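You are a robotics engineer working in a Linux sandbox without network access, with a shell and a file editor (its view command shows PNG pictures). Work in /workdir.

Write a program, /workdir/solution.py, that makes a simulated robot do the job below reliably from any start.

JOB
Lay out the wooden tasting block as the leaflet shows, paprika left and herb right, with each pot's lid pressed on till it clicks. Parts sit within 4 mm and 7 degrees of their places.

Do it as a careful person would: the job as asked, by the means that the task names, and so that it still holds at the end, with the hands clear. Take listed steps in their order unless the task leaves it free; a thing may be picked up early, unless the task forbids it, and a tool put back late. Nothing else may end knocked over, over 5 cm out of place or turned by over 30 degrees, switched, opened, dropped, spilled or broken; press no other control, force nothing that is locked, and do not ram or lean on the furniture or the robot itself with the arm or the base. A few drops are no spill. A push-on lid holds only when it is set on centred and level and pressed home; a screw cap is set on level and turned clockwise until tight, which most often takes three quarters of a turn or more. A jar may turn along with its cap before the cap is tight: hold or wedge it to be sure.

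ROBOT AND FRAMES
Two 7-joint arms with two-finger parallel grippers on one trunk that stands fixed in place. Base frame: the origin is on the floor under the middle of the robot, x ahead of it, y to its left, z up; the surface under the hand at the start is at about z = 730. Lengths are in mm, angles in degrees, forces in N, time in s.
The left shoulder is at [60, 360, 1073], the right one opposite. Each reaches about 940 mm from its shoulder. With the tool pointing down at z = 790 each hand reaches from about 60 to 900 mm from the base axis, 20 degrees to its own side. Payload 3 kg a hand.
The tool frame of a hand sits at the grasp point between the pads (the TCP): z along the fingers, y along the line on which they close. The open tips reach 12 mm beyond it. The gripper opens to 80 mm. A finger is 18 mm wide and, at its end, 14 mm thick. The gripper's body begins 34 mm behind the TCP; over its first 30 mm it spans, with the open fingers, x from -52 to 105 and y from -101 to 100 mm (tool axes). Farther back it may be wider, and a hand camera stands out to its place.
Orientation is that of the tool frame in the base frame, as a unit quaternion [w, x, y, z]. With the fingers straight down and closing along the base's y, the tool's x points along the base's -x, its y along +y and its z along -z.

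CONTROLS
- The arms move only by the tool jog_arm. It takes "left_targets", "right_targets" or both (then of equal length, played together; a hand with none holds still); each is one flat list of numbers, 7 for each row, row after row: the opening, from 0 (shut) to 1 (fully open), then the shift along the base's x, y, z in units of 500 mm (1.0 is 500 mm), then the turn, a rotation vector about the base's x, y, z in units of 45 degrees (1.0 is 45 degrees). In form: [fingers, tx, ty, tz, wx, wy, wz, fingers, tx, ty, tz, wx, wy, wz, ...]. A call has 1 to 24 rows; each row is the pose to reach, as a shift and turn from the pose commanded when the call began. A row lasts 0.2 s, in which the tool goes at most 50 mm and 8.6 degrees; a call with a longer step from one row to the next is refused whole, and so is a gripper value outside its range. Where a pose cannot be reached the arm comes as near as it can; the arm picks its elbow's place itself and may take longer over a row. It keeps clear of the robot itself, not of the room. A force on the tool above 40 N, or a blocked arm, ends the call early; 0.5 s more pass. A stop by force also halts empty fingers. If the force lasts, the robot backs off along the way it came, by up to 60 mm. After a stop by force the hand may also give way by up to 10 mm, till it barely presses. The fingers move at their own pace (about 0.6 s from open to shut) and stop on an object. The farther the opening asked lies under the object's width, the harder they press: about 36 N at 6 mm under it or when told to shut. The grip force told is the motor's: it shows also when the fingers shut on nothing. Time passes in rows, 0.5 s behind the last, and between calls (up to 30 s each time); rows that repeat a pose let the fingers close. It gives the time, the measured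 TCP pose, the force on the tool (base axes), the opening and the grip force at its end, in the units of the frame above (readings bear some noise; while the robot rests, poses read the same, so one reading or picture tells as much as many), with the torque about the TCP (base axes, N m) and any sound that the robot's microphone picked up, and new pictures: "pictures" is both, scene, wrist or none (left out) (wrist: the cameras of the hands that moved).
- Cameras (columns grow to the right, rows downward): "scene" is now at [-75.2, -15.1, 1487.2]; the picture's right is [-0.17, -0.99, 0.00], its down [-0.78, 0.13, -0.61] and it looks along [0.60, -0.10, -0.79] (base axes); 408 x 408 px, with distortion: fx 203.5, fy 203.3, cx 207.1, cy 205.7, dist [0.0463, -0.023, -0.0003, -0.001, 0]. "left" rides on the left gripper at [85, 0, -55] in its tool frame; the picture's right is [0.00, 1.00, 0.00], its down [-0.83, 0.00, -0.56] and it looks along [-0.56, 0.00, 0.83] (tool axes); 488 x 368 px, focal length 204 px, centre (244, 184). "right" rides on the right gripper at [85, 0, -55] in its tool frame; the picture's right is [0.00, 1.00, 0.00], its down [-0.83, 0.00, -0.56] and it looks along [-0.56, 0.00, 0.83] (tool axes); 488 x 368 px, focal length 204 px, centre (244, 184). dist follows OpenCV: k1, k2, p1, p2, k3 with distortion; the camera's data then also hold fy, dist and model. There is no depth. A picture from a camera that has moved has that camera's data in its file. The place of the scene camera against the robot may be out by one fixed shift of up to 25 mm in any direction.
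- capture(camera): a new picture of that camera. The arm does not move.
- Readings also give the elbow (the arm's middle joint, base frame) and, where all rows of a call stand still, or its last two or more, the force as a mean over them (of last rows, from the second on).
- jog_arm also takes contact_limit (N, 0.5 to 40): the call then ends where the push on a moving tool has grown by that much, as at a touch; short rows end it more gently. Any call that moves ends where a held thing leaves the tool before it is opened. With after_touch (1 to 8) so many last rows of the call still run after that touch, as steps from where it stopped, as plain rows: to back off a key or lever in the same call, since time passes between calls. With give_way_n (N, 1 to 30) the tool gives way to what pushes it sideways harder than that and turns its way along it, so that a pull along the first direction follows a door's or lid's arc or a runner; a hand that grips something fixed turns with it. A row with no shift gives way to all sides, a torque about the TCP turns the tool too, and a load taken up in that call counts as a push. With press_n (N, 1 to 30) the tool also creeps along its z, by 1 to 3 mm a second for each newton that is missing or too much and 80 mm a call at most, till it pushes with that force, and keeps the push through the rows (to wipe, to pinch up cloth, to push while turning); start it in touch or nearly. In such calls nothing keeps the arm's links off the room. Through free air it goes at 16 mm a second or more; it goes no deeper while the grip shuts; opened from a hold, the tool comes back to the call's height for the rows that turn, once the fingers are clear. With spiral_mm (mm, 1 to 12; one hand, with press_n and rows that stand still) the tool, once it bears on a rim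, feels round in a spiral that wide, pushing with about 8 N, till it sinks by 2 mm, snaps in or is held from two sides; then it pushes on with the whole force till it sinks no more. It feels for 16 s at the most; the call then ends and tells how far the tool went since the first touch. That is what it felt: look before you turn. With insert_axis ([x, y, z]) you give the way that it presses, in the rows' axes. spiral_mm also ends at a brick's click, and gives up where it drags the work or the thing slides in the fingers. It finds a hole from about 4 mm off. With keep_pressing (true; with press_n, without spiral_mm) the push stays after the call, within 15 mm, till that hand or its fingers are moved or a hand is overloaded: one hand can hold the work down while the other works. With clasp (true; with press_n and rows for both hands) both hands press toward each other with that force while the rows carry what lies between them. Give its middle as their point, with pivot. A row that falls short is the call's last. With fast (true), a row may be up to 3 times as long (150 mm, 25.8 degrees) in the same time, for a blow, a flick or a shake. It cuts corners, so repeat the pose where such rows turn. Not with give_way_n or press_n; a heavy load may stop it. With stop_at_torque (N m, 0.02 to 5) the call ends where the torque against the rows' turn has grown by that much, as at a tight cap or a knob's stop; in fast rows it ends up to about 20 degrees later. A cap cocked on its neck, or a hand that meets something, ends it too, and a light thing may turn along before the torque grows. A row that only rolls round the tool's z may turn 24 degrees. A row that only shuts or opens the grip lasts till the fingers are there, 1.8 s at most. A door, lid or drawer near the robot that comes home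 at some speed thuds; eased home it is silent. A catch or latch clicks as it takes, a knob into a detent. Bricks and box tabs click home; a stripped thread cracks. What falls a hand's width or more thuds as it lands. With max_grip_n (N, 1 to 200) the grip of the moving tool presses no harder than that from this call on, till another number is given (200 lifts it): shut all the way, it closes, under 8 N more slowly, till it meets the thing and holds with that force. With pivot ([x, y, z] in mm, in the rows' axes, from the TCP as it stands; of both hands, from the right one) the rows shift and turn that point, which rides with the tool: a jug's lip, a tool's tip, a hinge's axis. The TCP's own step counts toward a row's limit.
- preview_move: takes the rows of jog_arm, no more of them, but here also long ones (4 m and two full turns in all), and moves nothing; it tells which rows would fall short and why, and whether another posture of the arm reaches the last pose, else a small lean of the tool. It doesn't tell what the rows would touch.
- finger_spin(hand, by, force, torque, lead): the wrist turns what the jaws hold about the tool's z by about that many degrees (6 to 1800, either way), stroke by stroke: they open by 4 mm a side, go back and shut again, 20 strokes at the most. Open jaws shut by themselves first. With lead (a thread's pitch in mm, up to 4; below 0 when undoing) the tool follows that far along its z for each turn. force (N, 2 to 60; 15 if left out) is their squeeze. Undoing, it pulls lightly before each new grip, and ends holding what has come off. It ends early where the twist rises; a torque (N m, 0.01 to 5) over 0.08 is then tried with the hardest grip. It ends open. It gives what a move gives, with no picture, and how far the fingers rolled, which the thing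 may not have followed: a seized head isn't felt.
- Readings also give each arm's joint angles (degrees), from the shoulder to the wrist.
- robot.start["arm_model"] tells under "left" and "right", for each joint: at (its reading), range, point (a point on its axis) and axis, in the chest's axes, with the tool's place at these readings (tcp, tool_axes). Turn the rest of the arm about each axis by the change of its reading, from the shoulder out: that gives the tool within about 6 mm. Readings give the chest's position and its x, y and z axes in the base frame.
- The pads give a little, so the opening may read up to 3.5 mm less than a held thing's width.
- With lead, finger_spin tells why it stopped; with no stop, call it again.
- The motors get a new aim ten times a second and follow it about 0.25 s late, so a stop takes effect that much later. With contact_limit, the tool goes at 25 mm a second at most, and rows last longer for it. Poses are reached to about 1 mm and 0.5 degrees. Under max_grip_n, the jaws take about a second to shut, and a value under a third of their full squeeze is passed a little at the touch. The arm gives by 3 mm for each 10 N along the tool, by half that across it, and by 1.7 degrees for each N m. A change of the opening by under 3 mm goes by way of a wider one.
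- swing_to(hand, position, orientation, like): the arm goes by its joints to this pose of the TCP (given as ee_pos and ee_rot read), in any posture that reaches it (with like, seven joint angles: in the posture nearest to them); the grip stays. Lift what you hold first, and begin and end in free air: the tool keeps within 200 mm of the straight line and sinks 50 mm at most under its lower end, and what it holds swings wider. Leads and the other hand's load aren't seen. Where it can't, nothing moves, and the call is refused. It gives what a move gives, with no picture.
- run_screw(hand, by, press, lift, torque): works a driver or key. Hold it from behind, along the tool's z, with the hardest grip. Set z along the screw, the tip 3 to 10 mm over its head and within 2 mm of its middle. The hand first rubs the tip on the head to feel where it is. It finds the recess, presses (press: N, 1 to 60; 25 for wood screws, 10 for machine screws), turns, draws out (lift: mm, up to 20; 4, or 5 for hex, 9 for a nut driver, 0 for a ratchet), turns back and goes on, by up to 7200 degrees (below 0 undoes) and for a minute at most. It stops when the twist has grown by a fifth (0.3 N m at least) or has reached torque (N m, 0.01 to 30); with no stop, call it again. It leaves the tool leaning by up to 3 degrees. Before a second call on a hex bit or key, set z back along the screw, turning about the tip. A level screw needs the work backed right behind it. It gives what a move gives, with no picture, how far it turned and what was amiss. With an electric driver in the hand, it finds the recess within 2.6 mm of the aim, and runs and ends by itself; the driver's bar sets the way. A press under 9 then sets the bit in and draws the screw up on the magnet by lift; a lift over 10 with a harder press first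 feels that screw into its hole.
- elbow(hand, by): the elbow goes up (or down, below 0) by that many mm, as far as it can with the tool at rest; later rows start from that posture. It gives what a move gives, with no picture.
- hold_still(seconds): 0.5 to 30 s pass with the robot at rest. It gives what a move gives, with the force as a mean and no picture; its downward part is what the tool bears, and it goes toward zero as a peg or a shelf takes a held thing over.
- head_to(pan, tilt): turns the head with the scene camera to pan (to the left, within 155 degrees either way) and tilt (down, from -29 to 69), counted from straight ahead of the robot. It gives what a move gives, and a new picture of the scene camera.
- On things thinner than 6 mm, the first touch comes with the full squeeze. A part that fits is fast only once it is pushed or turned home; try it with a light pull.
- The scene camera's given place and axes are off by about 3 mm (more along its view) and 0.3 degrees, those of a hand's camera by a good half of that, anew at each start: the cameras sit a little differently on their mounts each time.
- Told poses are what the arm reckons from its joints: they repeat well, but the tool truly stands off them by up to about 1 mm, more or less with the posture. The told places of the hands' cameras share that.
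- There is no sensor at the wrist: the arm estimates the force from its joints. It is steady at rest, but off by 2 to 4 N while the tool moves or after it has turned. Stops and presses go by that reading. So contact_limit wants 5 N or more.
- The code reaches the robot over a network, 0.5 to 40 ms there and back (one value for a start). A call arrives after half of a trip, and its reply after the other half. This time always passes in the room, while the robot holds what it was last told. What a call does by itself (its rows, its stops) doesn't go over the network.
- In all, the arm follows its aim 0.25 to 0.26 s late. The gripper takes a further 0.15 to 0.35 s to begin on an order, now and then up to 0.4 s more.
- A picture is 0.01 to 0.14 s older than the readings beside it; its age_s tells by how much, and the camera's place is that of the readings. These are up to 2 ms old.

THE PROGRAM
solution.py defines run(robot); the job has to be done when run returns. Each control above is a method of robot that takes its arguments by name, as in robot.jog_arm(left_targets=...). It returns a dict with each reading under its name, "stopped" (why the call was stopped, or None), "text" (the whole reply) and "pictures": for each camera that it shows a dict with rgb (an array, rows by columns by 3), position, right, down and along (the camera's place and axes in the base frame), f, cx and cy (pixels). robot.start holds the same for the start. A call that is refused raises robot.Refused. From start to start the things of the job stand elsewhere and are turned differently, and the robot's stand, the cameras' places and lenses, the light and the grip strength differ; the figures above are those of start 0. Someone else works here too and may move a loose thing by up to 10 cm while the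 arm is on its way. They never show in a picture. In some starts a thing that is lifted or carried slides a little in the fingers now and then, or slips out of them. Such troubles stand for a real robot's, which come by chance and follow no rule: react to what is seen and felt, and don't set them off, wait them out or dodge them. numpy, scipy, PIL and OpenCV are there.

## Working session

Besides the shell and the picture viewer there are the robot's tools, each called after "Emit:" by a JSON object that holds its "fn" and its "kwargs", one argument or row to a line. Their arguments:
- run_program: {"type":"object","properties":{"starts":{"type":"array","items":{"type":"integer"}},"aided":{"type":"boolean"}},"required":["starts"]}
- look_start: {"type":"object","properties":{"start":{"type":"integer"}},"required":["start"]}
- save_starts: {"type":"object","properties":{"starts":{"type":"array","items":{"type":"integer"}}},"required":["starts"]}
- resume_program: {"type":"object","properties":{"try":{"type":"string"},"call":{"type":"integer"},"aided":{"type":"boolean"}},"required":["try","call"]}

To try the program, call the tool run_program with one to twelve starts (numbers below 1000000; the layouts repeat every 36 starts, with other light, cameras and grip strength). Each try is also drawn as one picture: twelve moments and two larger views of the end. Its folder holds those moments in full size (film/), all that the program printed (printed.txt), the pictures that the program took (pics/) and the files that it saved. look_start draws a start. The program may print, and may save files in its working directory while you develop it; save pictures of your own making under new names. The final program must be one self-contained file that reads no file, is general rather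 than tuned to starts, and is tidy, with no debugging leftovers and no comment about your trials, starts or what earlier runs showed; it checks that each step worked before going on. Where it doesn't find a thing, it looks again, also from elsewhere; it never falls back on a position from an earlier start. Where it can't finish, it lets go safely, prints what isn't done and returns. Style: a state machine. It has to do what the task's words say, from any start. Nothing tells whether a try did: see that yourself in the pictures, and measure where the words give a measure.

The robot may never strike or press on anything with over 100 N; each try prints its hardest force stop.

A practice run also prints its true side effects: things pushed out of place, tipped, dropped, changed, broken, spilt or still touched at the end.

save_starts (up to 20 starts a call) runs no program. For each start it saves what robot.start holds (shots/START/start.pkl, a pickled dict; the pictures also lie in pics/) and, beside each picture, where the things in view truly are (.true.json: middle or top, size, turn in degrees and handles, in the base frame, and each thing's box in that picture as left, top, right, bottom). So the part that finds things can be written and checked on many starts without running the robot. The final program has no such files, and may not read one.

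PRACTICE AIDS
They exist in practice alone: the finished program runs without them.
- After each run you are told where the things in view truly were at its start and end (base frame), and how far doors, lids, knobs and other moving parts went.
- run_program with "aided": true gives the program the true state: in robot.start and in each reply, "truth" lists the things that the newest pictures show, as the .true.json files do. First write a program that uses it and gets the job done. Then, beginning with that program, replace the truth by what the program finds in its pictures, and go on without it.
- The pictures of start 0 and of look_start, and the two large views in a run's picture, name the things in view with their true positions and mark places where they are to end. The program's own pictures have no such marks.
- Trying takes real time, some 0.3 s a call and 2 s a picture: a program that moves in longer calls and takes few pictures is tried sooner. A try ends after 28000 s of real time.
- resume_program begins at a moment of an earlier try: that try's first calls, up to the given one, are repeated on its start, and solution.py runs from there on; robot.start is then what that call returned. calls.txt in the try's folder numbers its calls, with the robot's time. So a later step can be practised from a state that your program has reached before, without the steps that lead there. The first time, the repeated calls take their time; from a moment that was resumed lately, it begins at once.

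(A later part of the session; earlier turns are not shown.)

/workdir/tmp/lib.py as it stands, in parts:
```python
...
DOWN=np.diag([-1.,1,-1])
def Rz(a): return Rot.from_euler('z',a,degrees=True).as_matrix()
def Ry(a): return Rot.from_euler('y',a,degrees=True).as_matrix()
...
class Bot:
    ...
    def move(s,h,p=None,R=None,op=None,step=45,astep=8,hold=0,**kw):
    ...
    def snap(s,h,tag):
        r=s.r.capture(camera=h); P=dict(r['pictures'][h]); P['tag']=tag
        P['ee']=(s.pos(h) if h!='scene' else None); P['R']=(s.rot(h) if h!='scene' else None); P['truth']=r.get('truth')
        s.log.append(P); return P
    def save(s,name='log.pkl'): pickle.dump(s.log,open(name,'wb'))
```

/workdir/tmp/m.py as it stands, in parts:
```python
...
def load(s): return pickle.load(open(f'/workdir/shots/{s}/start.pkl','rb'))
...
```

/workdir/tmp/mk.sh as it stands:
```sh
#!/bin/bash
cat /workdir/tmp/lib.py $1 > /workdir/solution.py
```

Emit:
{"fn": "run_program", "kwargs": {
  "starts": [0],
  "aided": true
}}

```text
start 0: the program ran to its end; ended at 26 s after 26 calls; force stops 0; side effects: none; picture: runs/004_start0/film.png
truly, at the start (base frame, mm): tasting block middle [630.0, -197.0, 752.0], turned -143.0 degrees; paprika cracker middle [625.0, -393.0, 777.0], turned -90.0 degrees; paprika cracker middle [625.0, 79.0, 777.0], turned -90.0 degrees; paprika cracker middle [625.0, -449.0, 777.0], turned -90.0 degrees; paprika dip pot middle [833.0, -109.0, 759.0], turned 61.0 degrees; tasting spoon middle [607.0, -27.0, 785.0], turned -90.0 degrees; paprika sign middle [643.0, -494.0, 776.0], turned -90.0 degrees; herb cracker middle [625.0, 107.0, 777.0], turned -90.0 degrees; herb cracker middle [625.0, -421.0, 777.0], turned -90.0 degrees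; herb cracker middle [625.0, 51.0, 777.0], turned -90.0 degrees; herb dip pot middle [759.0, -515.0, 759.0], turned -117.0 degrees; tasting spoon middle [607.0, -527.0, 785.0], turned -90.0 degrees; herb sign middle [643.0, 6.0, 776.0], turned -90.0 degrees; orange pot lid middle [837.0, -534.0, 746.0], turned -167.0 degrees; green pot lid middle [778.0, 41.0, 746.0], turned 125.0 degrees; slotted holder middle [625.0, 40.0, 750.0], turned -90.0 degrees
truly, at the end (base frame, mm): tasting block middle [630.0, -197.0, 752.0], turned -143.0 degrees; paprika cracker middle [625.0, -393.0, 777.0], turned -90.0 degrees; paprika cracker middle [625.0, 79.0, 777.0], turned -90.0 degrees; paprika cracker middle [625.0, -449.0, 777.0], turned -90.0 degrees; paprika dip pot middle [833.0, -109.0, 759.0], turned 61.0 degrees; tasting spoon middle [607.0, -27.0, 785.0], turned -90.0 degrees; paprika sign middle [643.0, -494.0, 776.0], turned -90.0 degrees; herb cracker middle [625.0, 107.0, 777.0], turned -90.0 degrees; herb cracker middle [625.0, -421.0, 777.0], turned -90.0 degrees; herb cracker middle [625.0, 51.0, 777.0], turned -90.0 degrees; herb dip pot middle [759.0, -515.0, 759.0], turned -117.0 degrees; tasting spoon middle [607.0, -527.0, 785.0], turned -90.0 degrees; herb sign middle [643.0, 6.0, 776.0], turned -90.0 degrees; orange pot lid middle [837.0, -534.0, 746.0], turned -167.0 degrees; green pot lid middle [778.0, 41.0, 746.0], turned 125.0 degrees; slotted holder middle [625.0, -460.0, 750.0], turned -90.0 degrees
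4, -22.2, -8.1, 153.0, -4.0, 49.0, 4.6]
left_elbow: [19.0, 379.2, 1395.9]
right_ee_pos: [625.2, -459.9, 860.0]
right_ee_rot: [-0.001, 0.002, 1.0, 0.001]
right_wrist_force: [0.1, 0.8, -0.1]
right_wrist_torque: [-0.03, -0.03, 0.03]
right_opening: 80.1
right_grip_force: 0.2
right_joint angles: [-44.9, 27.5, 34.8, 121.2, -25.1, 38.5, 7.1]
right_elbow: [239.1, -472.0, 1321.9]
right joints allow a turn about the tool's z of: [170.0, -240.0]
chest position: [0.2, 0.0, 1073.0]
chest axes: [[1.0, -0.0001, -0.0001], [0.0001, 1.0, 0.0], [0.0001, 0.0, 1.0]]
head pan, tilt: [-9.7, 52.3]
STOP stopped in row 10 (right hand): the arm was blocked (forearm on something outside); the commanded pose is now the measured one
time_s: 23.3
left_ee_pos: [450.0, 350.0, 999.9]
left_ee_rot: [0.0, 0.0, 1.0, 0.0]
left_wrist_force: [-2.1, 0.5, 2.6]
left_wrist_torque: [-0.07, -0.16, 0.21]
left_opening: 80.1
left_grip_force: 0.0
left_joint angles: [9.4, -22.2, -8.1, 153.0, -4.0, 49.0, 4.6]
left_elbow: [19.0, 379.2, 1395.9]
right_ee_pos: [625.0, -459.6, 860.2]
right_ee_rot: [0.0, -0.528, 0.849, 0.0]
right_wrist_force: [4.4, 1.6, -3.4]
right_wrist_torque: [-0.05, 0.72, 0.0]
right_opening: 80.1
right_grip_force: 0.0
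right_joint angles: [-56.3, 32.6, 46.7, 120.4, -36.0, 41.8, -49.8]
right_elbow: [230.9, -508.0, 1309.2]
right joints allow a turn about the tool's z of: [230.0, -170.0]
the right forearm leant on something, up to 24 N
chest position: [0.1, 0.0, 1073.0]
chest axes: [[1.0, 0.0, 0.0], [0.0, 1.0, -0.0001], [0.0, 0.0001, 1.0]]
head pan, tilt: [-9.7, 52.3]
stops so far: 1
stopped in row 10 (right hand): the arm was blocked (forearm on something outside); the commanded pose is now the measured one
time_s: 26.3
left_ee_pos: [450.0, 350.0, 999.9]
left_ee_rot: [0.0, 0.0, 1.0, 0.0]
left_wrist_force: [-1.4, -0.2, -0.1]
left_wrist_torque: [-0.11, -0.22, 0.09]
left_opening: 80.1
left_grip_force: 0.1
left_joint angles: [9.4, -22.2, -8.1, 153.0, -4.0, 49.0, 4.5]
left_elbow: [19.0, 379.2, 1395.9]
right_ee_pos: [759.7, -501.2, 840.0]
right_ee_rot: [-0.001, -0.002, 1.0, 0.001]
right_wrist_force: [-0.2, 0.9, -1.2]
right_wrist_torque: [-0.05, 0.14, 0.18]
right_opening: 80.1
right_grip_force: 0.0
right_joint angles: [-34.4, 49.9, 29.4, 84.7, -28.1, 52.9, 3.2]
right_elbow: [321.0, -489.2, 1221.0]
right joints allow a turn about the tool's z of: [150.0, -220.0]
chest position: [0.1, 0.0, 1073.0]
chest axes: [[1.0, 0.0, 0.0], [0.0, 1.0, 0.0], [0.0, 0.0, 1.0]]
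head pan, tilt: [-9.7, 52.3]
stops so far: 1
```

View /workdir/runs/004_start0/film.png

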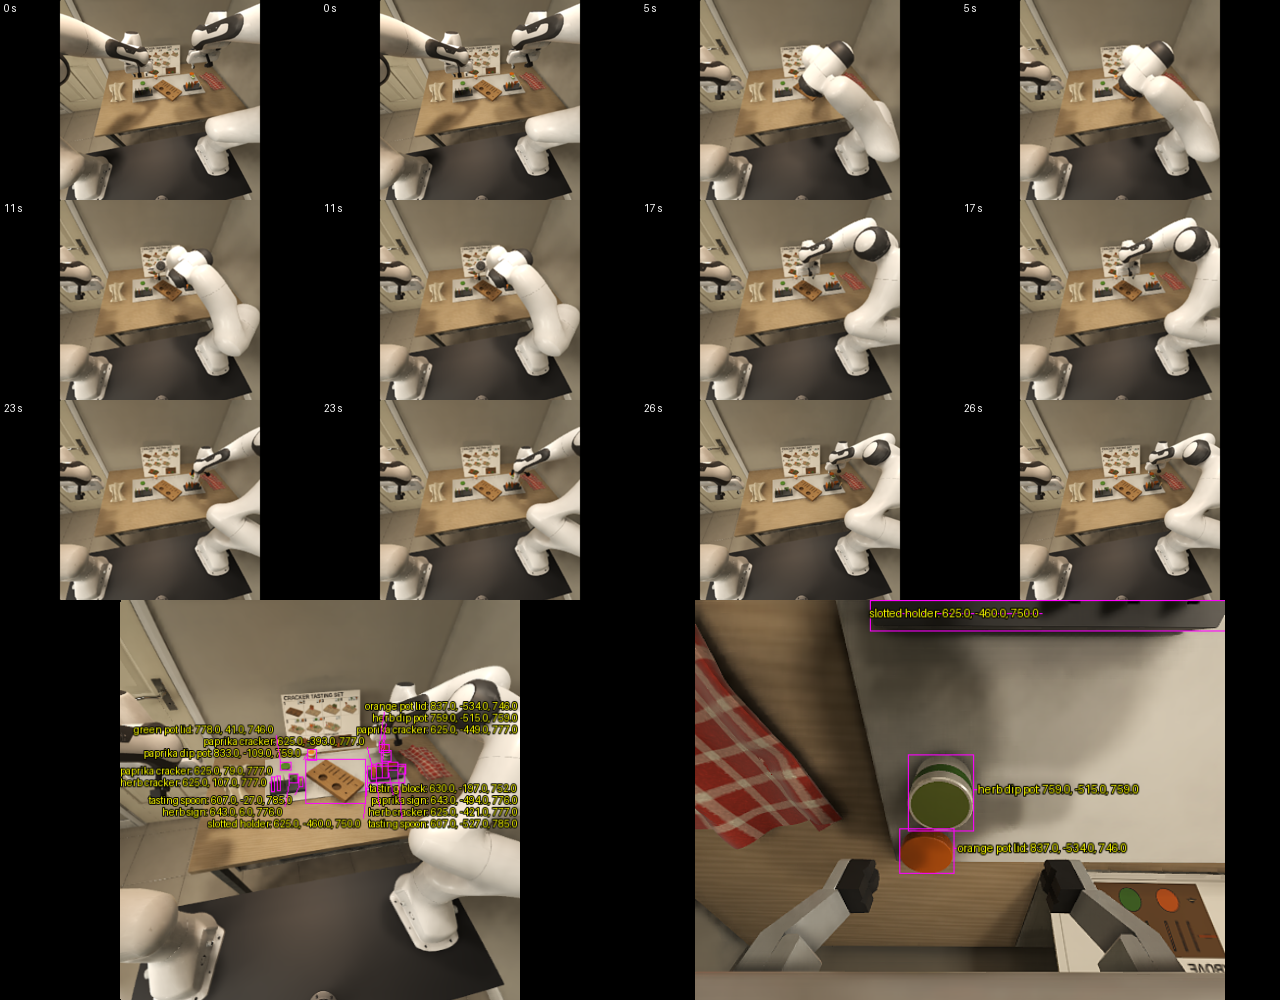

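```bash
cd /workdir/runs/004_start0; ls . pics film; cat calls.txt | cut -c1-200; head -c 6000 printed.txt | tail -c 3000; grep -n "STOP\|short\|leant" printed.txt
```

```text
.:
calls.txt
film
film.png
log.pkl
pics
printed.txt
solution.py

film:
00_0s.png
01_0s.png
02_5s.png
03_5s.png
04_11s.png
05_11s.png
06_17s.png
07_17s.png
08_23s.png
09_23s.png
10_26s.png
11_26s.png

pics:
000_left.json
000_left.png
000_right.json
000_right.png
000_scene.json
000_scene.png
004_right.json
004_right.png
006_right.json
006_right.png
008_right.json
008_right.png
010_right.json
010_right.png
013_right.json
013_right.png
015_right.json
015_right.png
017_right.json
017_right.png
021_right.json
021_right.png
023_right.json
023_right.png
025_right.json
025_right.png
028_right.json
028_right.png
030_right.json
030_right.png
1 2.1 s jog_arm
2 5.3 s jog_arm
3 5.3 s capture
4 6.9 s jog_arm
5 6.9 s capture
6 8.2 s jog_arm
7 8.2 s capture
8 9.3 s jog_arm
9 9.3 s capture
10 10.6 s jog_arm
11 10.6 s capture
12 11.9 s jog_arm
13 11.9 s capture
14 13.1 s jog_arm
15 13.1 s capture
16 15.5 s jog_arm
17 16.8 s jog_arm
18 16.8 s capture
19 19.5 s jog_arm
20 19.5 s capture
21 20.8 s jog_arm
22 20.8 s capture
23 23.3 s jog_arm
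24 23.3 s capture
25 26.3 s jog_arm
26 26.3 s capture
_ee_pos: [719.7, -209.5, 930.4]
right_ee_rot: [0.423, -0.001, 0.906, 0.0]
right_wrist_force: [-1.4, -0.4, -0.3]
right_wrist_torque: [0.03, -0.37, -0.2]
right_opening: 80.1
right_grip_force: 0.1
right_joint angles: [64.0, 50.9, -66.7, 118.4, -51.0, -29.2, 88.5]
right_elbow: [244.0, -154.1, 1247.0]
right joints allow a turn about the tool's z of: [160.0, -300.0]
chest position: [0.2, 0.0, 1073.0]
chest axes: [[1.0, 0.0001, -0.0001], [-0.0001, 1.0, 0.0], [0.0001, 0.0, 1.0]]
head pan, tilt: [-9.7, 52.3]
time_s: 6.9
left_ee_pos: [450.0, 349.6, 1000.0]
left_ee_rot: [0.0, 0.0, 1.0, 0.0]
left_wrist_force: [-0.4, -0.2, 2.3]
left_wrist_torque: [-0.08, -0.08, 0.07]
left_opening: 80.1
left_grip_force: 0.2
left_joint angles: [9.5, -22.2, -8.1, 153.0, -4.0, 49.0, 4.6]
left_elbow: [19.0, 379.2, 1395.9]
right_ee_pos: [829.9, -290.9, 929.8]
right_ee_rot: [0.423, 0.0, 0.906, -0.001]
right_wrist_force: [-0.4, -0.4, -0.4]
right_wrist_torque: [0.0, -0.33, -0.23]
right_opening: 80.1
right_grip_force: 0.2
right_joint angles: [21.0, 44.9, -29.8, 92.8, -67.6, -14.9, 82.3]
right_elbow: [329.9, -300.2, 1246.1]
right joints allow a turn about the tool's z of: [270.0, -320.0]
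chest position: [0.2, 0.0, 1073.0]
chest axes: [[1.0, -0.0001, 0.0], [0.0001, 1.0, -0.0001], [0.0, 0.0001, 1.0]]
head pan, tilt: [-9.7, 52.3]
time_s: 8.2
left_ee_pos: [450.0, 349.8, 999.9]
left_ee_rot: [0.0, 0.0, 1.0, 0.0]
left_wrist_force: [0.6, -0.8, 2.5]
left_wrist_torque: [-0.11, 0.24, 0.05]
left_opening: 80.1
left_grip_force: 0.0
left_joint angles: [9.5, -22.2, -8.1, 153.0, -4.0, 49.0, 4.6]
left_elbow: [19.0, 379.2, 1395.9]
right_ee_pos: [829.8, -209.9, 929.8]
right_ee_rot: [0.423, 0.0, 0.906, 0.0]
right_wrist_force: [-1.5, -0.4, -1.1]
right_wrist_torque: [0.02, -0.52, -0.19]
right_opening: 80.1
right_grip_force: 0.0
right_joint angles: [25.1, 44.3, -25.3, 91.1, -68.1, -6.8, 85.3]
right_elbow: [323.0, -275.9, 1246.9]
right joints allow a turn about the tool's z of: [170.0, -300.0]
chest position: [0.1, 0.0, 1073.0]
chest axes: [[1.0, 0.0, 0.0], [0.0, 1.0, 0.0], [0.0, 0.0, 1.0]]
head pan, tilt: [-9.7, 52.3]
time_s: 9.3
left_ee_pos: [449.8, 350.0, 999.9]
left_ee_rot: [0.0, 0.0, 1.0, 0.0]
left_wrist_force: [0.3, 0.1, 1.5]
left_wrist_torque: [-0.14, 0.09, 0.07]
left_opening: 80.1
left_grip_force: 0.1
left_joint angles: [9.5, -22.2, -8.2, 153.0, -4.0, 49.0, 4.6]
left_elbow: [19.0, 379.2, 1395.9]
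right_ee_pos: [829.8, -129.5, 931.1]
right_ee_rot: [0.423, 0.0, 0.906, 0.0]
right_wrist_force: [1.4, -0.8, -1.7]
right_wrist_torque: [0.03, -0.47, -0.28]
right_opening: 80.1
right_grip_force: 0.0
right_joint angles: [27.9, 45.2, -19.7, 87.7, -63.2, 1.5, 82.6]
right_elbow: [320.2, -254.2, 1240.0]
right joints allow a turn about the tool's z of: [140.0, -300.0]
chest position: [-0.0, 0.1, 1073.0]
chest axes: [[1.0, 0.0001, 0.0001], [-0.0001, 1.0, 0.0], [-0.0001, 0.0, 1.0]]
head pan, tilt: [-9.7, 52.3]
time_s: 10.6
left_ee_pos: [449.9, 350.0, 999.9]
left_ee_rot: [0.0, 0.0, 1.0, 0.0]
left_wrist_force: [-0.6, 0.1, 1.213:STOP stopped in row 10 (right hand): the arm was blocked (forearm on something outside); the commanded pose is now the measured one
232:the right forearm leant on something, up to 24 N
```

```bash
cd /workdir; cat > tmp/v.py <<'E'
import pickle,sys,numpy as np,cv2
from PIL import Image
run=sys.argv[1]; idx=[int(i) for i in sys.argv[2].split(',')]; sc=float(sys.argv[3]) if len(sys.argv)>3 else 1.5
nc=int(sys.argv[4]) if len(sys.argv)>4 else 2
L=pickle.load(open(run+'/log.pkl','rb'))
ims=[]
for i in idx:
    im=L[i]['rgb']
    if im.shape[1]==488: im=im[::-1,::-1]
    im=cv2.resize(im,(int(488*sc),int(368*sc)) if im.shape[1]==488 else (int(368*sc),int(368*sc)),interpolation=cv2.INTER_CUBIC)
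    im=np.pad(im,((0,0),(0,int(488*sc)-im.shape[1]),(0,0)))
    cv2.putText(im,f"{i} {L[i]['tag']}",(5,15),0,0.5,(255,255,0),1)
    ims.append(im)
while len(ims)%nc: ims.append(ims[0]*0)
Image.fromarray(np.vstack([np.hstack(ims[i:i+nc]) for i in range(0,len(ims),nc)])).save('/workdir/tmp/v.png')
E
python3 tmp/v.py runs/004_start0 0,1,2,3,4,6 1.6
```

```text
(no output)
```

View /workdir/tmp/v.png

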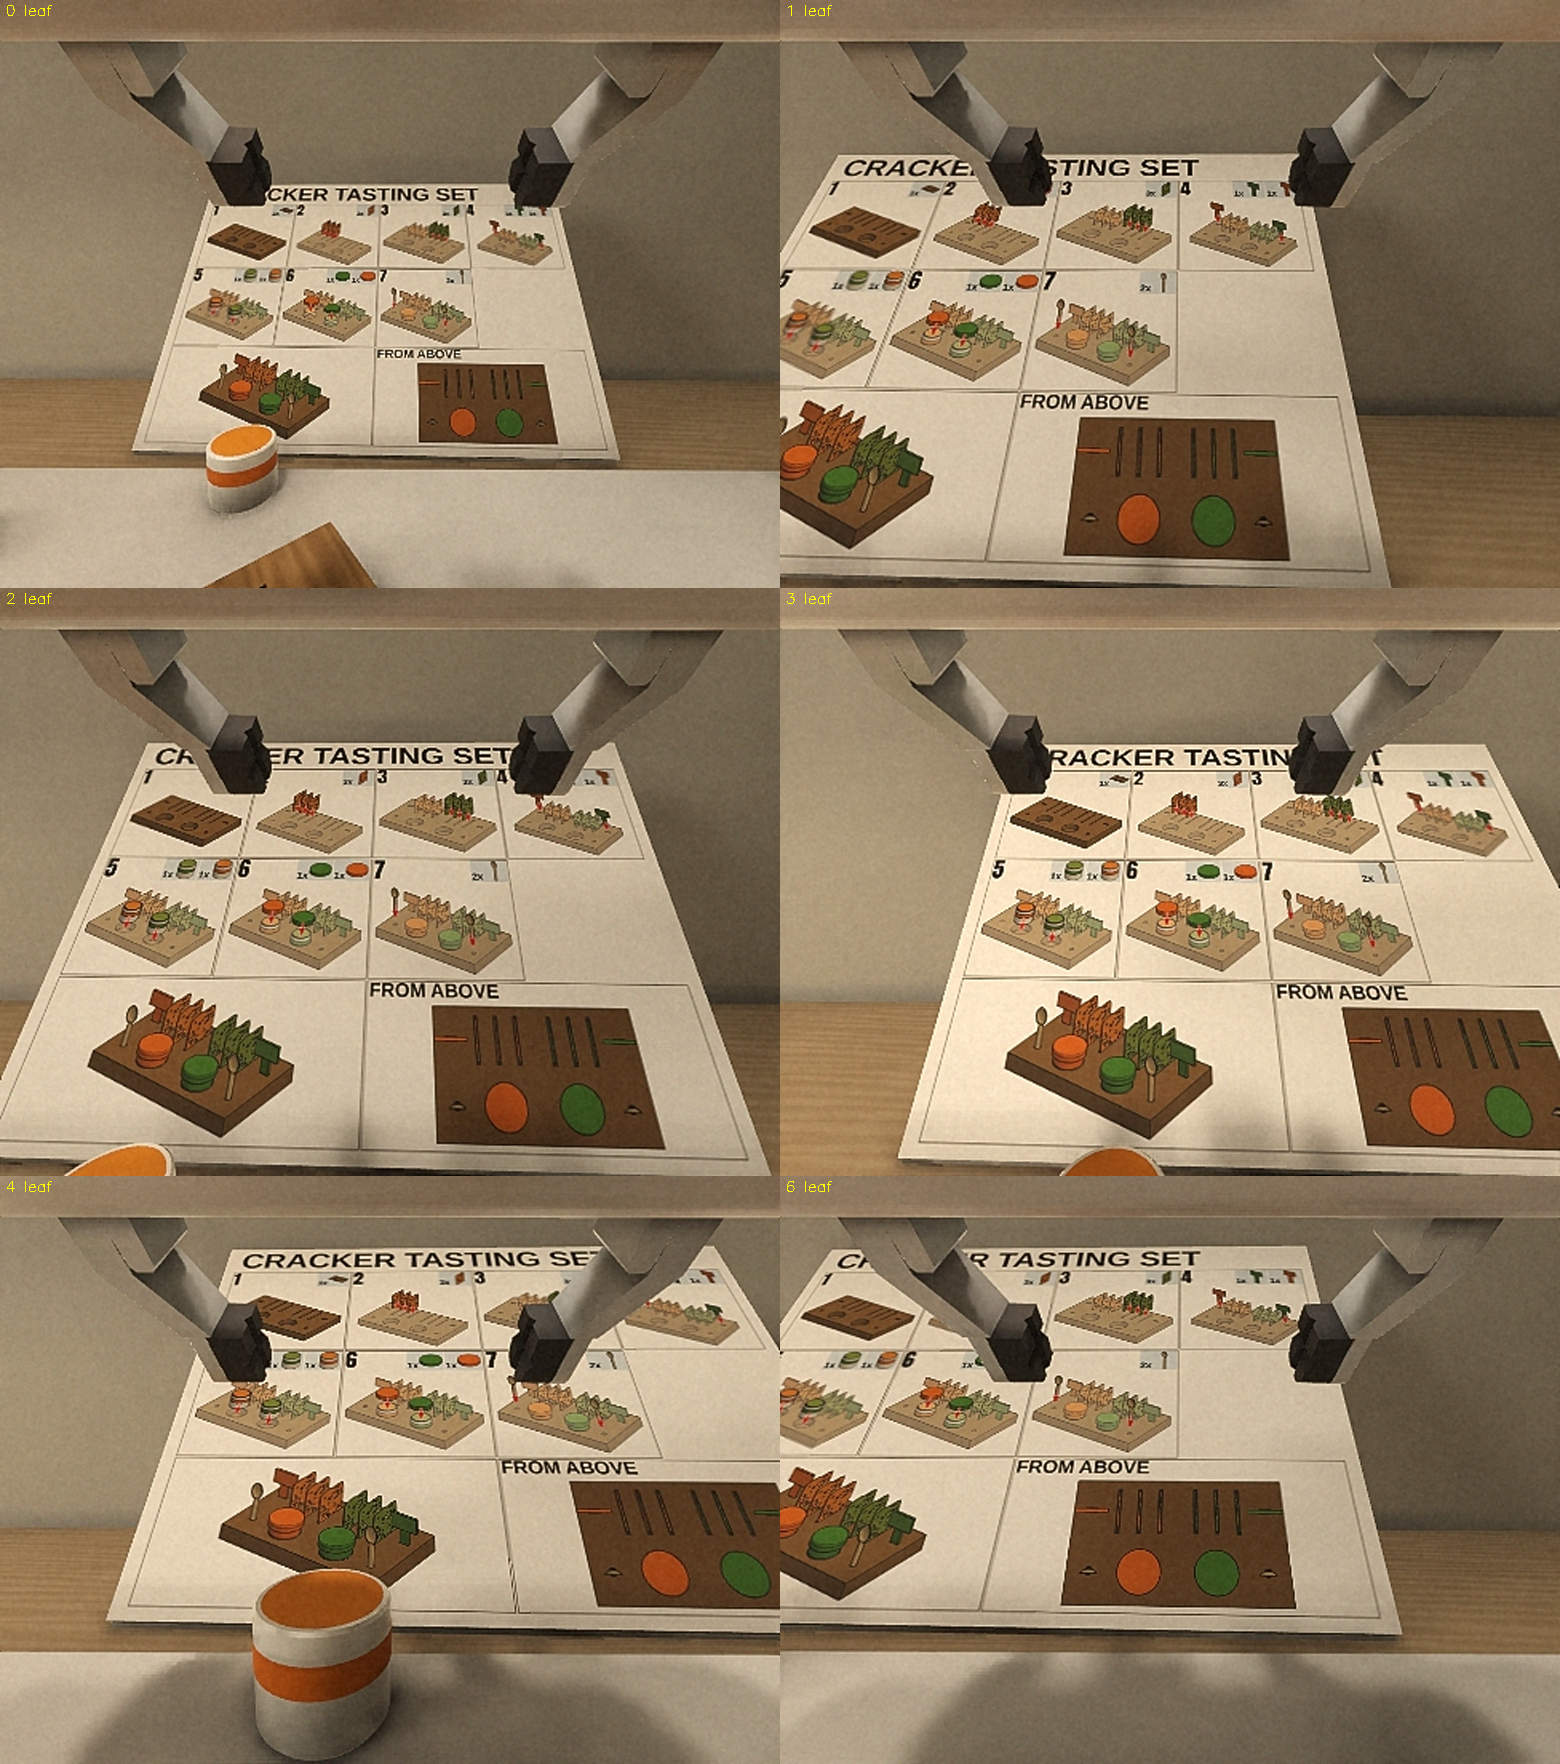

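```bash
cd /workdir; python3 tmp/v.py runs/004_start0 7,8,9,10 1.7; python3 -c "
import pickle,cv2,numpy as np
from PIL import Image
L=pickle.load(open('runs/004_start0/log.pkl','rb'))
a=L[3]['rgb'][::-1,::-1][245:360,130:290]
b=L[1]['rgb'][::-1,::-1][245:360,165:325]
c=L[2]['rgb'][::-1,::-1][110:245,50:410]
Image.fromarray(np.vstack([cv2.resize(np.hstack([a,b]),(1600,575),interpolation=cv2.INTER_CUBIC),cv2.resize(c,(1600,600),interpolation=cv2.INTER_CUBIC)])).save('tmp/w.png')
"
```

```text
(no output)
```

View /workdir/tmp/v.png

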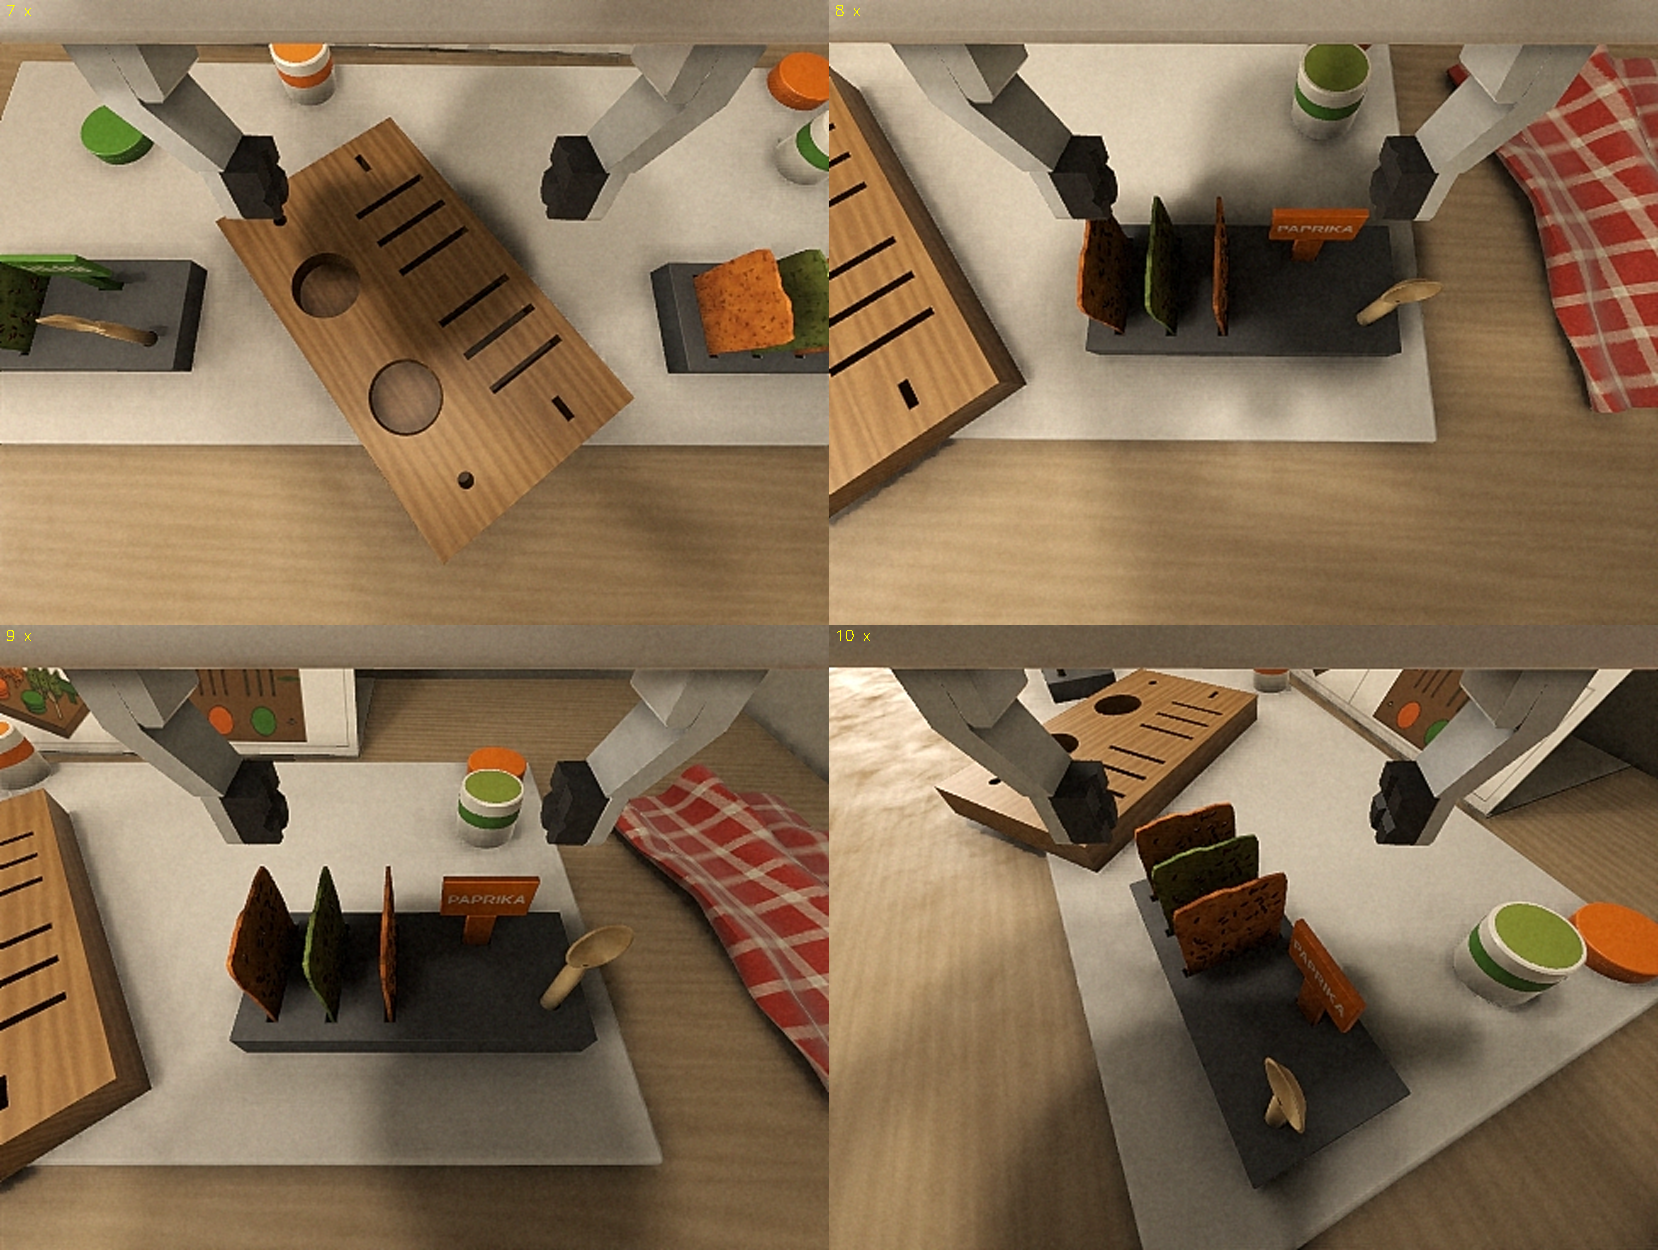

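View /workdir/tmp/w.png

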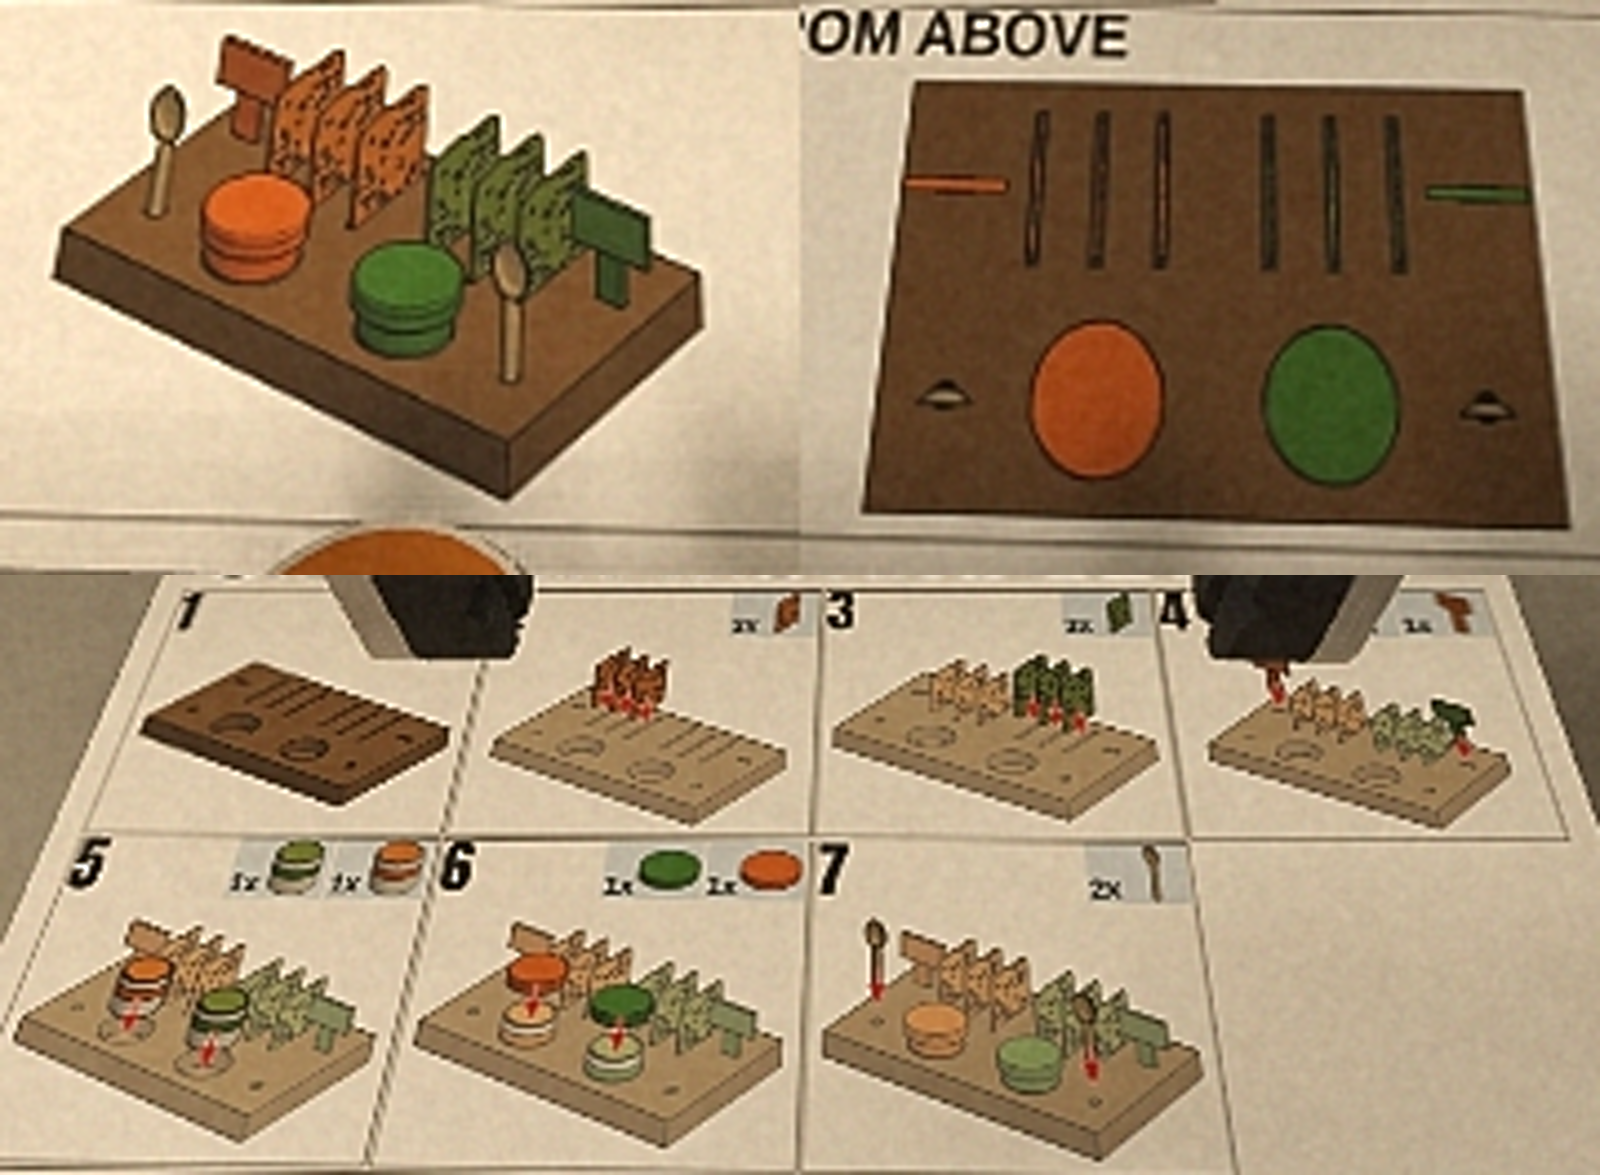

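```bash
cd /workdir; cat > tmp/e2.py <<'E'
def run(robot):
    b=Bot(robot)
    b.move('left',[450,250,1000])
    b.move('right',[400,-250,900])
    for pan,tilt in [(-70,20),(-40,15),(0,15),(60,20),(-110,25)]:
        r=robot.head_to(pan=pan,tilt=tilt); P=dict(r['pictures']['scene']); P['tag']=str((pan,tilt)); P['truth']=r.get('truth'); b.log.append(P)
        print([(t['name'],t['centre'],t['size']) for t in r['truth']['things'] if 'pot' not in t['name'] and 'cracker' not in t['name']] if isinstance(r.get('truth'),dict) else r.get('truth'))
    r=robot.head_to(pan=0,tilt=45)
    # block from above
    for p,R in [((655,-210,900),Ry(34)@DOWN),((655,-270,850),Ry(34)@DOWN),((655,-150,850),Ry(34)@DOWN),((690,-150,850),DOWN),((690,-270,850),DOWN)]:
        r=b.move('right',p,R,hold=1)
        b.snap('right','blk')
    b.move('right',[400,-250,950],DOWN)
    for p,R in [((625,40,900),Ry(34)@DOWN),((625,-10,860),DOWN),((625,80,860),DOWN),((625,-10,860),Rz(60)@DOWN),((625,40,880),Rz(-90)@DOWN),((625,110,880),Rz(-90)@DOWN),((794,71,800),DOWN),((765,-34,820),DOWN)]:
        r=b.move('left',p,R,hold=1)
        b.snap('left','hold')
    b.move('left',[600,100,950],DOWN)
    for op in [40,20,10,3,0]:
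        r=b.move('left',op=op,hold=3); print(op,r['left_opening'],r['left_grip_force'])
        b.snap('left','op%d'%op)
    b.save()
E
tmp/mk.sh tmp/e2.py
```

```text
(no output)
```

Emit:
{"fn": "run_program", "kwargs": {
  "starts": [4],
  "aided": true
}}

```text
start 4: the program ran to its end; ended at 55 s after 46 calls; force stops 0; side effects: none; picture: runs/005_start4/film.png
truly, at the start (base frame, mm): tasting block middle [655.0, -210.0, 752.0], turned -90.0 degrees; paprika cracker middle [625.0, -393.0, 777.0], turned -90.0 degrees; paprika cracker middle [625.0, 79.0, 777.0], turned -90.0 degrees; paprika cracker middle [625.0, -449.0, 777.0], turned -90.0 degrees; paprika dip pot middle [765.0, -34.0, 759.0], turned -134.0 degrees; tasting spoon middle [607.0, -27.0, 785.0], turned -90.0 degrees; paprika sign middle [643.0, -494.0, 776.0], turned -90.0 degrees; herb cracker middle [625.0, 107.0, 777.0], turned -90.0 degrees; herb cracker middle [625.0, -421.0, 777.0], turned -90.0 degrees; herb cracker middle [625.0, 51.0, 777.0], turned -90.0 degrees; herb dip pot middle [788.0, -294.0, 759.0], turned -127.0 degrees; tasting spoon middle [607.0, -527.0, 785.0], turned -90.0 degrees; herb sign middle [643.0, 6.0, 776.0], turned -90.0 degrees; orange pot lid middle [762.0, -474.0, 746.0], turned 152.0 degrees; green pot lid middle [794.0, 71.0, 746.0], turned 104.0 degrees; slotted holder middle [625.0, -460.0, 750.0], turned -90.0 degrees
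truly, at the end (base frame, mm): tasting block middle [655.0, -210.0, 752.0], turned -90.0 degrees; paprika cracker middle [625.0, -393.0, 777.0], turned -90.0 degrees; paprika cracker middle [625.0, 79.0, 777.0], turned -90.0 degrees; paprika dip pot middle [765.0, -34.0, 759.0], turned -134.0 degrees; tasting spoon middle [607.0, -27.0, 785.0], turned -90.0 degrees; paprika sign middle [643.0, -494.0, 776.0], turned -90.0 degrees; herb cracker middle [625.0, 107.0, 777.0], turned -90.0 degrees; herb cracker middle [625.0, 51.0, 777.0], turned -90.0 degrees; herb dip pot middle [788.0, -294.0, 759.0], turned -127.0 degrees; tasting spoon middle [607.0, -527.0, 785.0], turned -90.0 degrees; herb sign middle [643.0, 6.0, 776.0], turned -90.0 degrees; green pot lid middle [794.0, 71.0, 746.0], turned 104.0 degrees; slotted holder middle [625.0, 40.0, 750.0], turned -90.0 degrees; cream cloth middle [707.0, 300.0, 739.0], its own corners [[584.0, 205.0, 731.0], [591.0, 356.0, 731.0], [829.0, 401.0, 731.0], [828.0, 240.0, 731.0]], 43% lying open; slotted holder middle [625.0, -460.0, 750.0], turned -90.0 degrees; white prep board middle [700.0, -210.0, 735.0], turned -90.0 degrees
752.0]}, {'name': 'slotted holder', 'centre': [625.0, -460.0, 750.0], 'size': [170.0, 75.0, 20.0], 'yaw': -90.0, 'tilt': 0, 'foot_top_z': [740.0, 760.0]}]
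[{'name': 'tasting block', 'centre': [655.0, -210.0, 752.0], 'size': [260.0, 150.0, 24.0], 'yaw': -90.0, 'tilt': 0, 'foot_top_z': [740.0, 764.0]}, {'name': 'paprika cracker', 'centre': [625.0, -393.0, 777.0], 'size': [3.0, 54.0, 67.0], 'yaw': -90.0, 'tilt': 0, 'foot_top_z': [744.0, 811.0]}, {'name': 'paprika cracker', 'centre': [625.0, 79.0, 777.0], 'size': [3.0, 54.0, 67.0], 'yaw': -90.0, 'tilt': 0, 'foot_top_z': [744.0, 811.0]}, {'name': 'paprika cracker', 'centre': [625.0, -449.0, 777.0], 'size': [3.0, 54.0, 67.0], 'yaw': -90.0, 'tilt': 0, 'foot_top_z': [744.0, 811.0]}, {'name': 'paprika dip pot', 'centre': [765.0, -34.0, 759.0], 'size': [44.0, 44.0, 38.0], 'yaw': -134.0, 'tilt': 0, 'foot_top_z': [740.0, 778.0]}, {'name': 'tasting spoon', 'centre': [607.0, -27.0, 785.0], 'size': [21.0, 8.0, 82.0], 'yaw': -90.0, 'tilt': 0, 'foot_top_z': [744.0, 826.0]}, {'name': 'paprika sign', 'centre': [643.0, -494.0, 776.0], 'size': [42.0, 4.0, 64.0], 'yaw': -90.0, 'tilt': 0, 'foot_top_z': [744.0, 808.0]}, {'name': 'herb cracker', 'centre': [625.0, 107.0, 777.0], 'size': [3.0, 54.0, 67.0], 'yaw': -90.0, 'tilt': 0, 'foot_top_z': [744.0, 811.0]}, {'name': 'herb cracker', 'centre': [625.0, -421.0, 777.0], 'size': [3.0, 54.0, 67.0], 'yaw': -90.0, 'tilt': 0, 'foot_top_z': [744.0, 811.0]}, {'name': 'herb cracker', 'centre': [625.0, 51.0, 777.0], 'size': [3.0, 54.0, 67.0], 'yaw': -90.0, 'tilt': 0, 'foot_top_z': [744.0, 811.0]}, {'name': 'herb dip pot', 'centre': [788.0, -294.0, 759.0], 'size': [44.0, 44.0, 38.0], 'yaw': -127.0, 'tilt': 0, 'foot_top_z': [740.0, 778.0]}, {'name': 'tasting spoon', 'centre': [607.0, -527.0, 785.0], 'size': [21.0, 8.0, 82.0], 'yaw': -90.0, 'tilt': 0, 'foot_top_z': [744.0, 826.0]}, {'name': 'herb sign', 'centre': [643.0, 6.0, 776.0], 'size': [42.0, 4.0, 64.0], 'yaw':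 -90.0, 'tilt': 0, 'foot_top_z': [744.0, 808.0]}, {'name': 'orange pot lid', 'centre': [762.0, -474.0, 746.0], 'size': [51.0, 51.0, 12.0], 'yaw': 152.0, 'tilt': 0, 'foot_top_z': [740.0, 752.0]}, {'name': 'green pot lid', 'centre': [794.0, 71.0, 746.0], 'size': [51.0, 51.0, 12.0], 'yaw': 104.0, 'tilt': 0, 'foot_top_z': [740.0, 752.0]}, {'name': 'slotted holder', 'centre': [625.0, -460.0, 750.0], 'size': [170.0, 75.0, 20.0], 'yaw': -90.0, 'tilt': 0, 'foot_top_z': [740.0, 760.0]}]
40 40.1 0.1
20 20.1 0.0
10 9.9 0.0
3 2.0 0.1
0 0.0 21.3
```

```bash
cd /workdir; python3 - <<'E'
import pickle,numpy as np,cv2
from PIL import Image
L=pickle.load(open('runs/005_start4/log.pkl','rb'))
seen={}
for P in L:
    for t in P['truth'] or []:
        seen[t['name']]=t
for n,t in seen.items(): print(n,{k:v for k,v in t.items() if k not in('name','box')})
ims=[cv2.resize(P['rgb'],(530,530),interpolation=cv2.INTER_CUBIC) for P in L[:5]]; ims.append(ims[0]*0)
Image.fromarray(np.vstack([np.hstack(ims[:3]),np.hstack(ims[3:])])).save('tmp/w.png')
for P in L[:5]: print(P['position'])
E
python3 tmp/v.py runs/005_start4 5,6,8,10,11,12,13,14,16,17,19,21 1.1 3
```

```text
tasting block {'centre': [655.0, -210.0, 752.0], 'size': [260.0, 150.0, 24.0], 'yaw': -90.0, 'tilt': 0, 'foot_top_z': [740.0, 764.0]}
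paprika cracker {'centre': [625.0, 79.0, 777.0], 'size': [3.0, 54.0, 67.0], 'yaw': -90.0, 'tilt': 0, 'foot_top_z': [744.0, 811.0]}
paprika dip pot {'centre': [765.0, -34.0, 759.0], 'size': [44.0, 44.0, 38.0], 'yaw': -134.0, 'tilt': 0, 'foot_top_z': [740.0, 778.0]}
tasting spoon {'centre': [607.0, -27.0, 785.0], 'size': [21.0, 8.0, 82.0], 'yaw': -90.0, 'tilt': 0, 'foot_top_z': [744.0, 826.0]}
paprika sign {'centre': [643.0, -494.0, 776.0], 'size': [42.0, 4.0, 64.0], 'yaw': -90.0, 'tilt': 0, 'foot_top_z': [744.0, 808.0]}
herb cracker {'centre': [625.0, 51.0, 777.0], 'size': [3.0, 54.0, 67.0], 'yaw': -90.0, 'tilt': 0, 'foot_top_z': [744.0, 811.0]}
herb dip pot {'centre': [788.0, -294.0, 759.0], 'size': [44.0, 44.0, 38.0], 'yaw': -127.0, 'tilt': 0, 'foot_top_z': [740.0, 778.0]}
herb sign {'centre': [643.0, 6.0, 776.0], 'size': [42.0, 4.0, 64.0], 'yaw': -90.0, 'tilt': 0, 'foot_top_z': [744.0, 808.0]}
orange pot lid {'centre': [762.0, -474.0, 746.0], 'size': [51.0, 51.0, 12.0], 'yaw': 152.0, 'tilt': 0, 'foot_top_z': [740.0, 752.0]}
green pot lid {'centre': [794.0, 71.0, 746.0], 'size': [51.0, 51.0, 12.0], 'yaw': 104.0, 'tilt': 0, 'foot_top_z': [740.0, 752.0]}
slotted holder {'centre': [625.0, -460.0, 750.0], 'size': [170.0, 75.0, 20.0], 'yaw': -90.0, 'tilt': 0, 'foot_top_z': [740.0, 760.0]}
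white prep board {'centre': [700.0, -210.0, 735.0], 'size': [720.0, 320.0, 10.0], 'yaw': -90.0, 'tilt': 0, 'foot_top_z': [730.0, 740.0]}
cream cloth {'centre': [707.0, 300.0, 739.0], 'corners': [[591.0, 356.0, 731.0], [584.0, 205.0, 731.0], [827.0, 231.0, 739.0], [829.0, 401.0, 731.0]], 'top_z': 767.0, 'own_corners': [[584.0, 205.0, 731.0], [591.0, 356.0, 731.0], [829.0, 401.0, 731.0], [828.0, 240.0, 731.0]], 'lies_open': 0.43}
leaflet {'centre': [973.0, -210.0, 863.0], 'size': [420.0, 193.0, 265.0], 'yaw': -90.0, 'tilt': 0, 'foot_top_z': [730.0, 995.0]}
[-124.  -109.6 1547.2]
[ -74.2  -75.8 1557.3]
[-4.6500e+01  1.0000e-01  1.5573e+03]
[-105.7  100.9 1547. ]
[-203.3 -107.9 1537.2]
```

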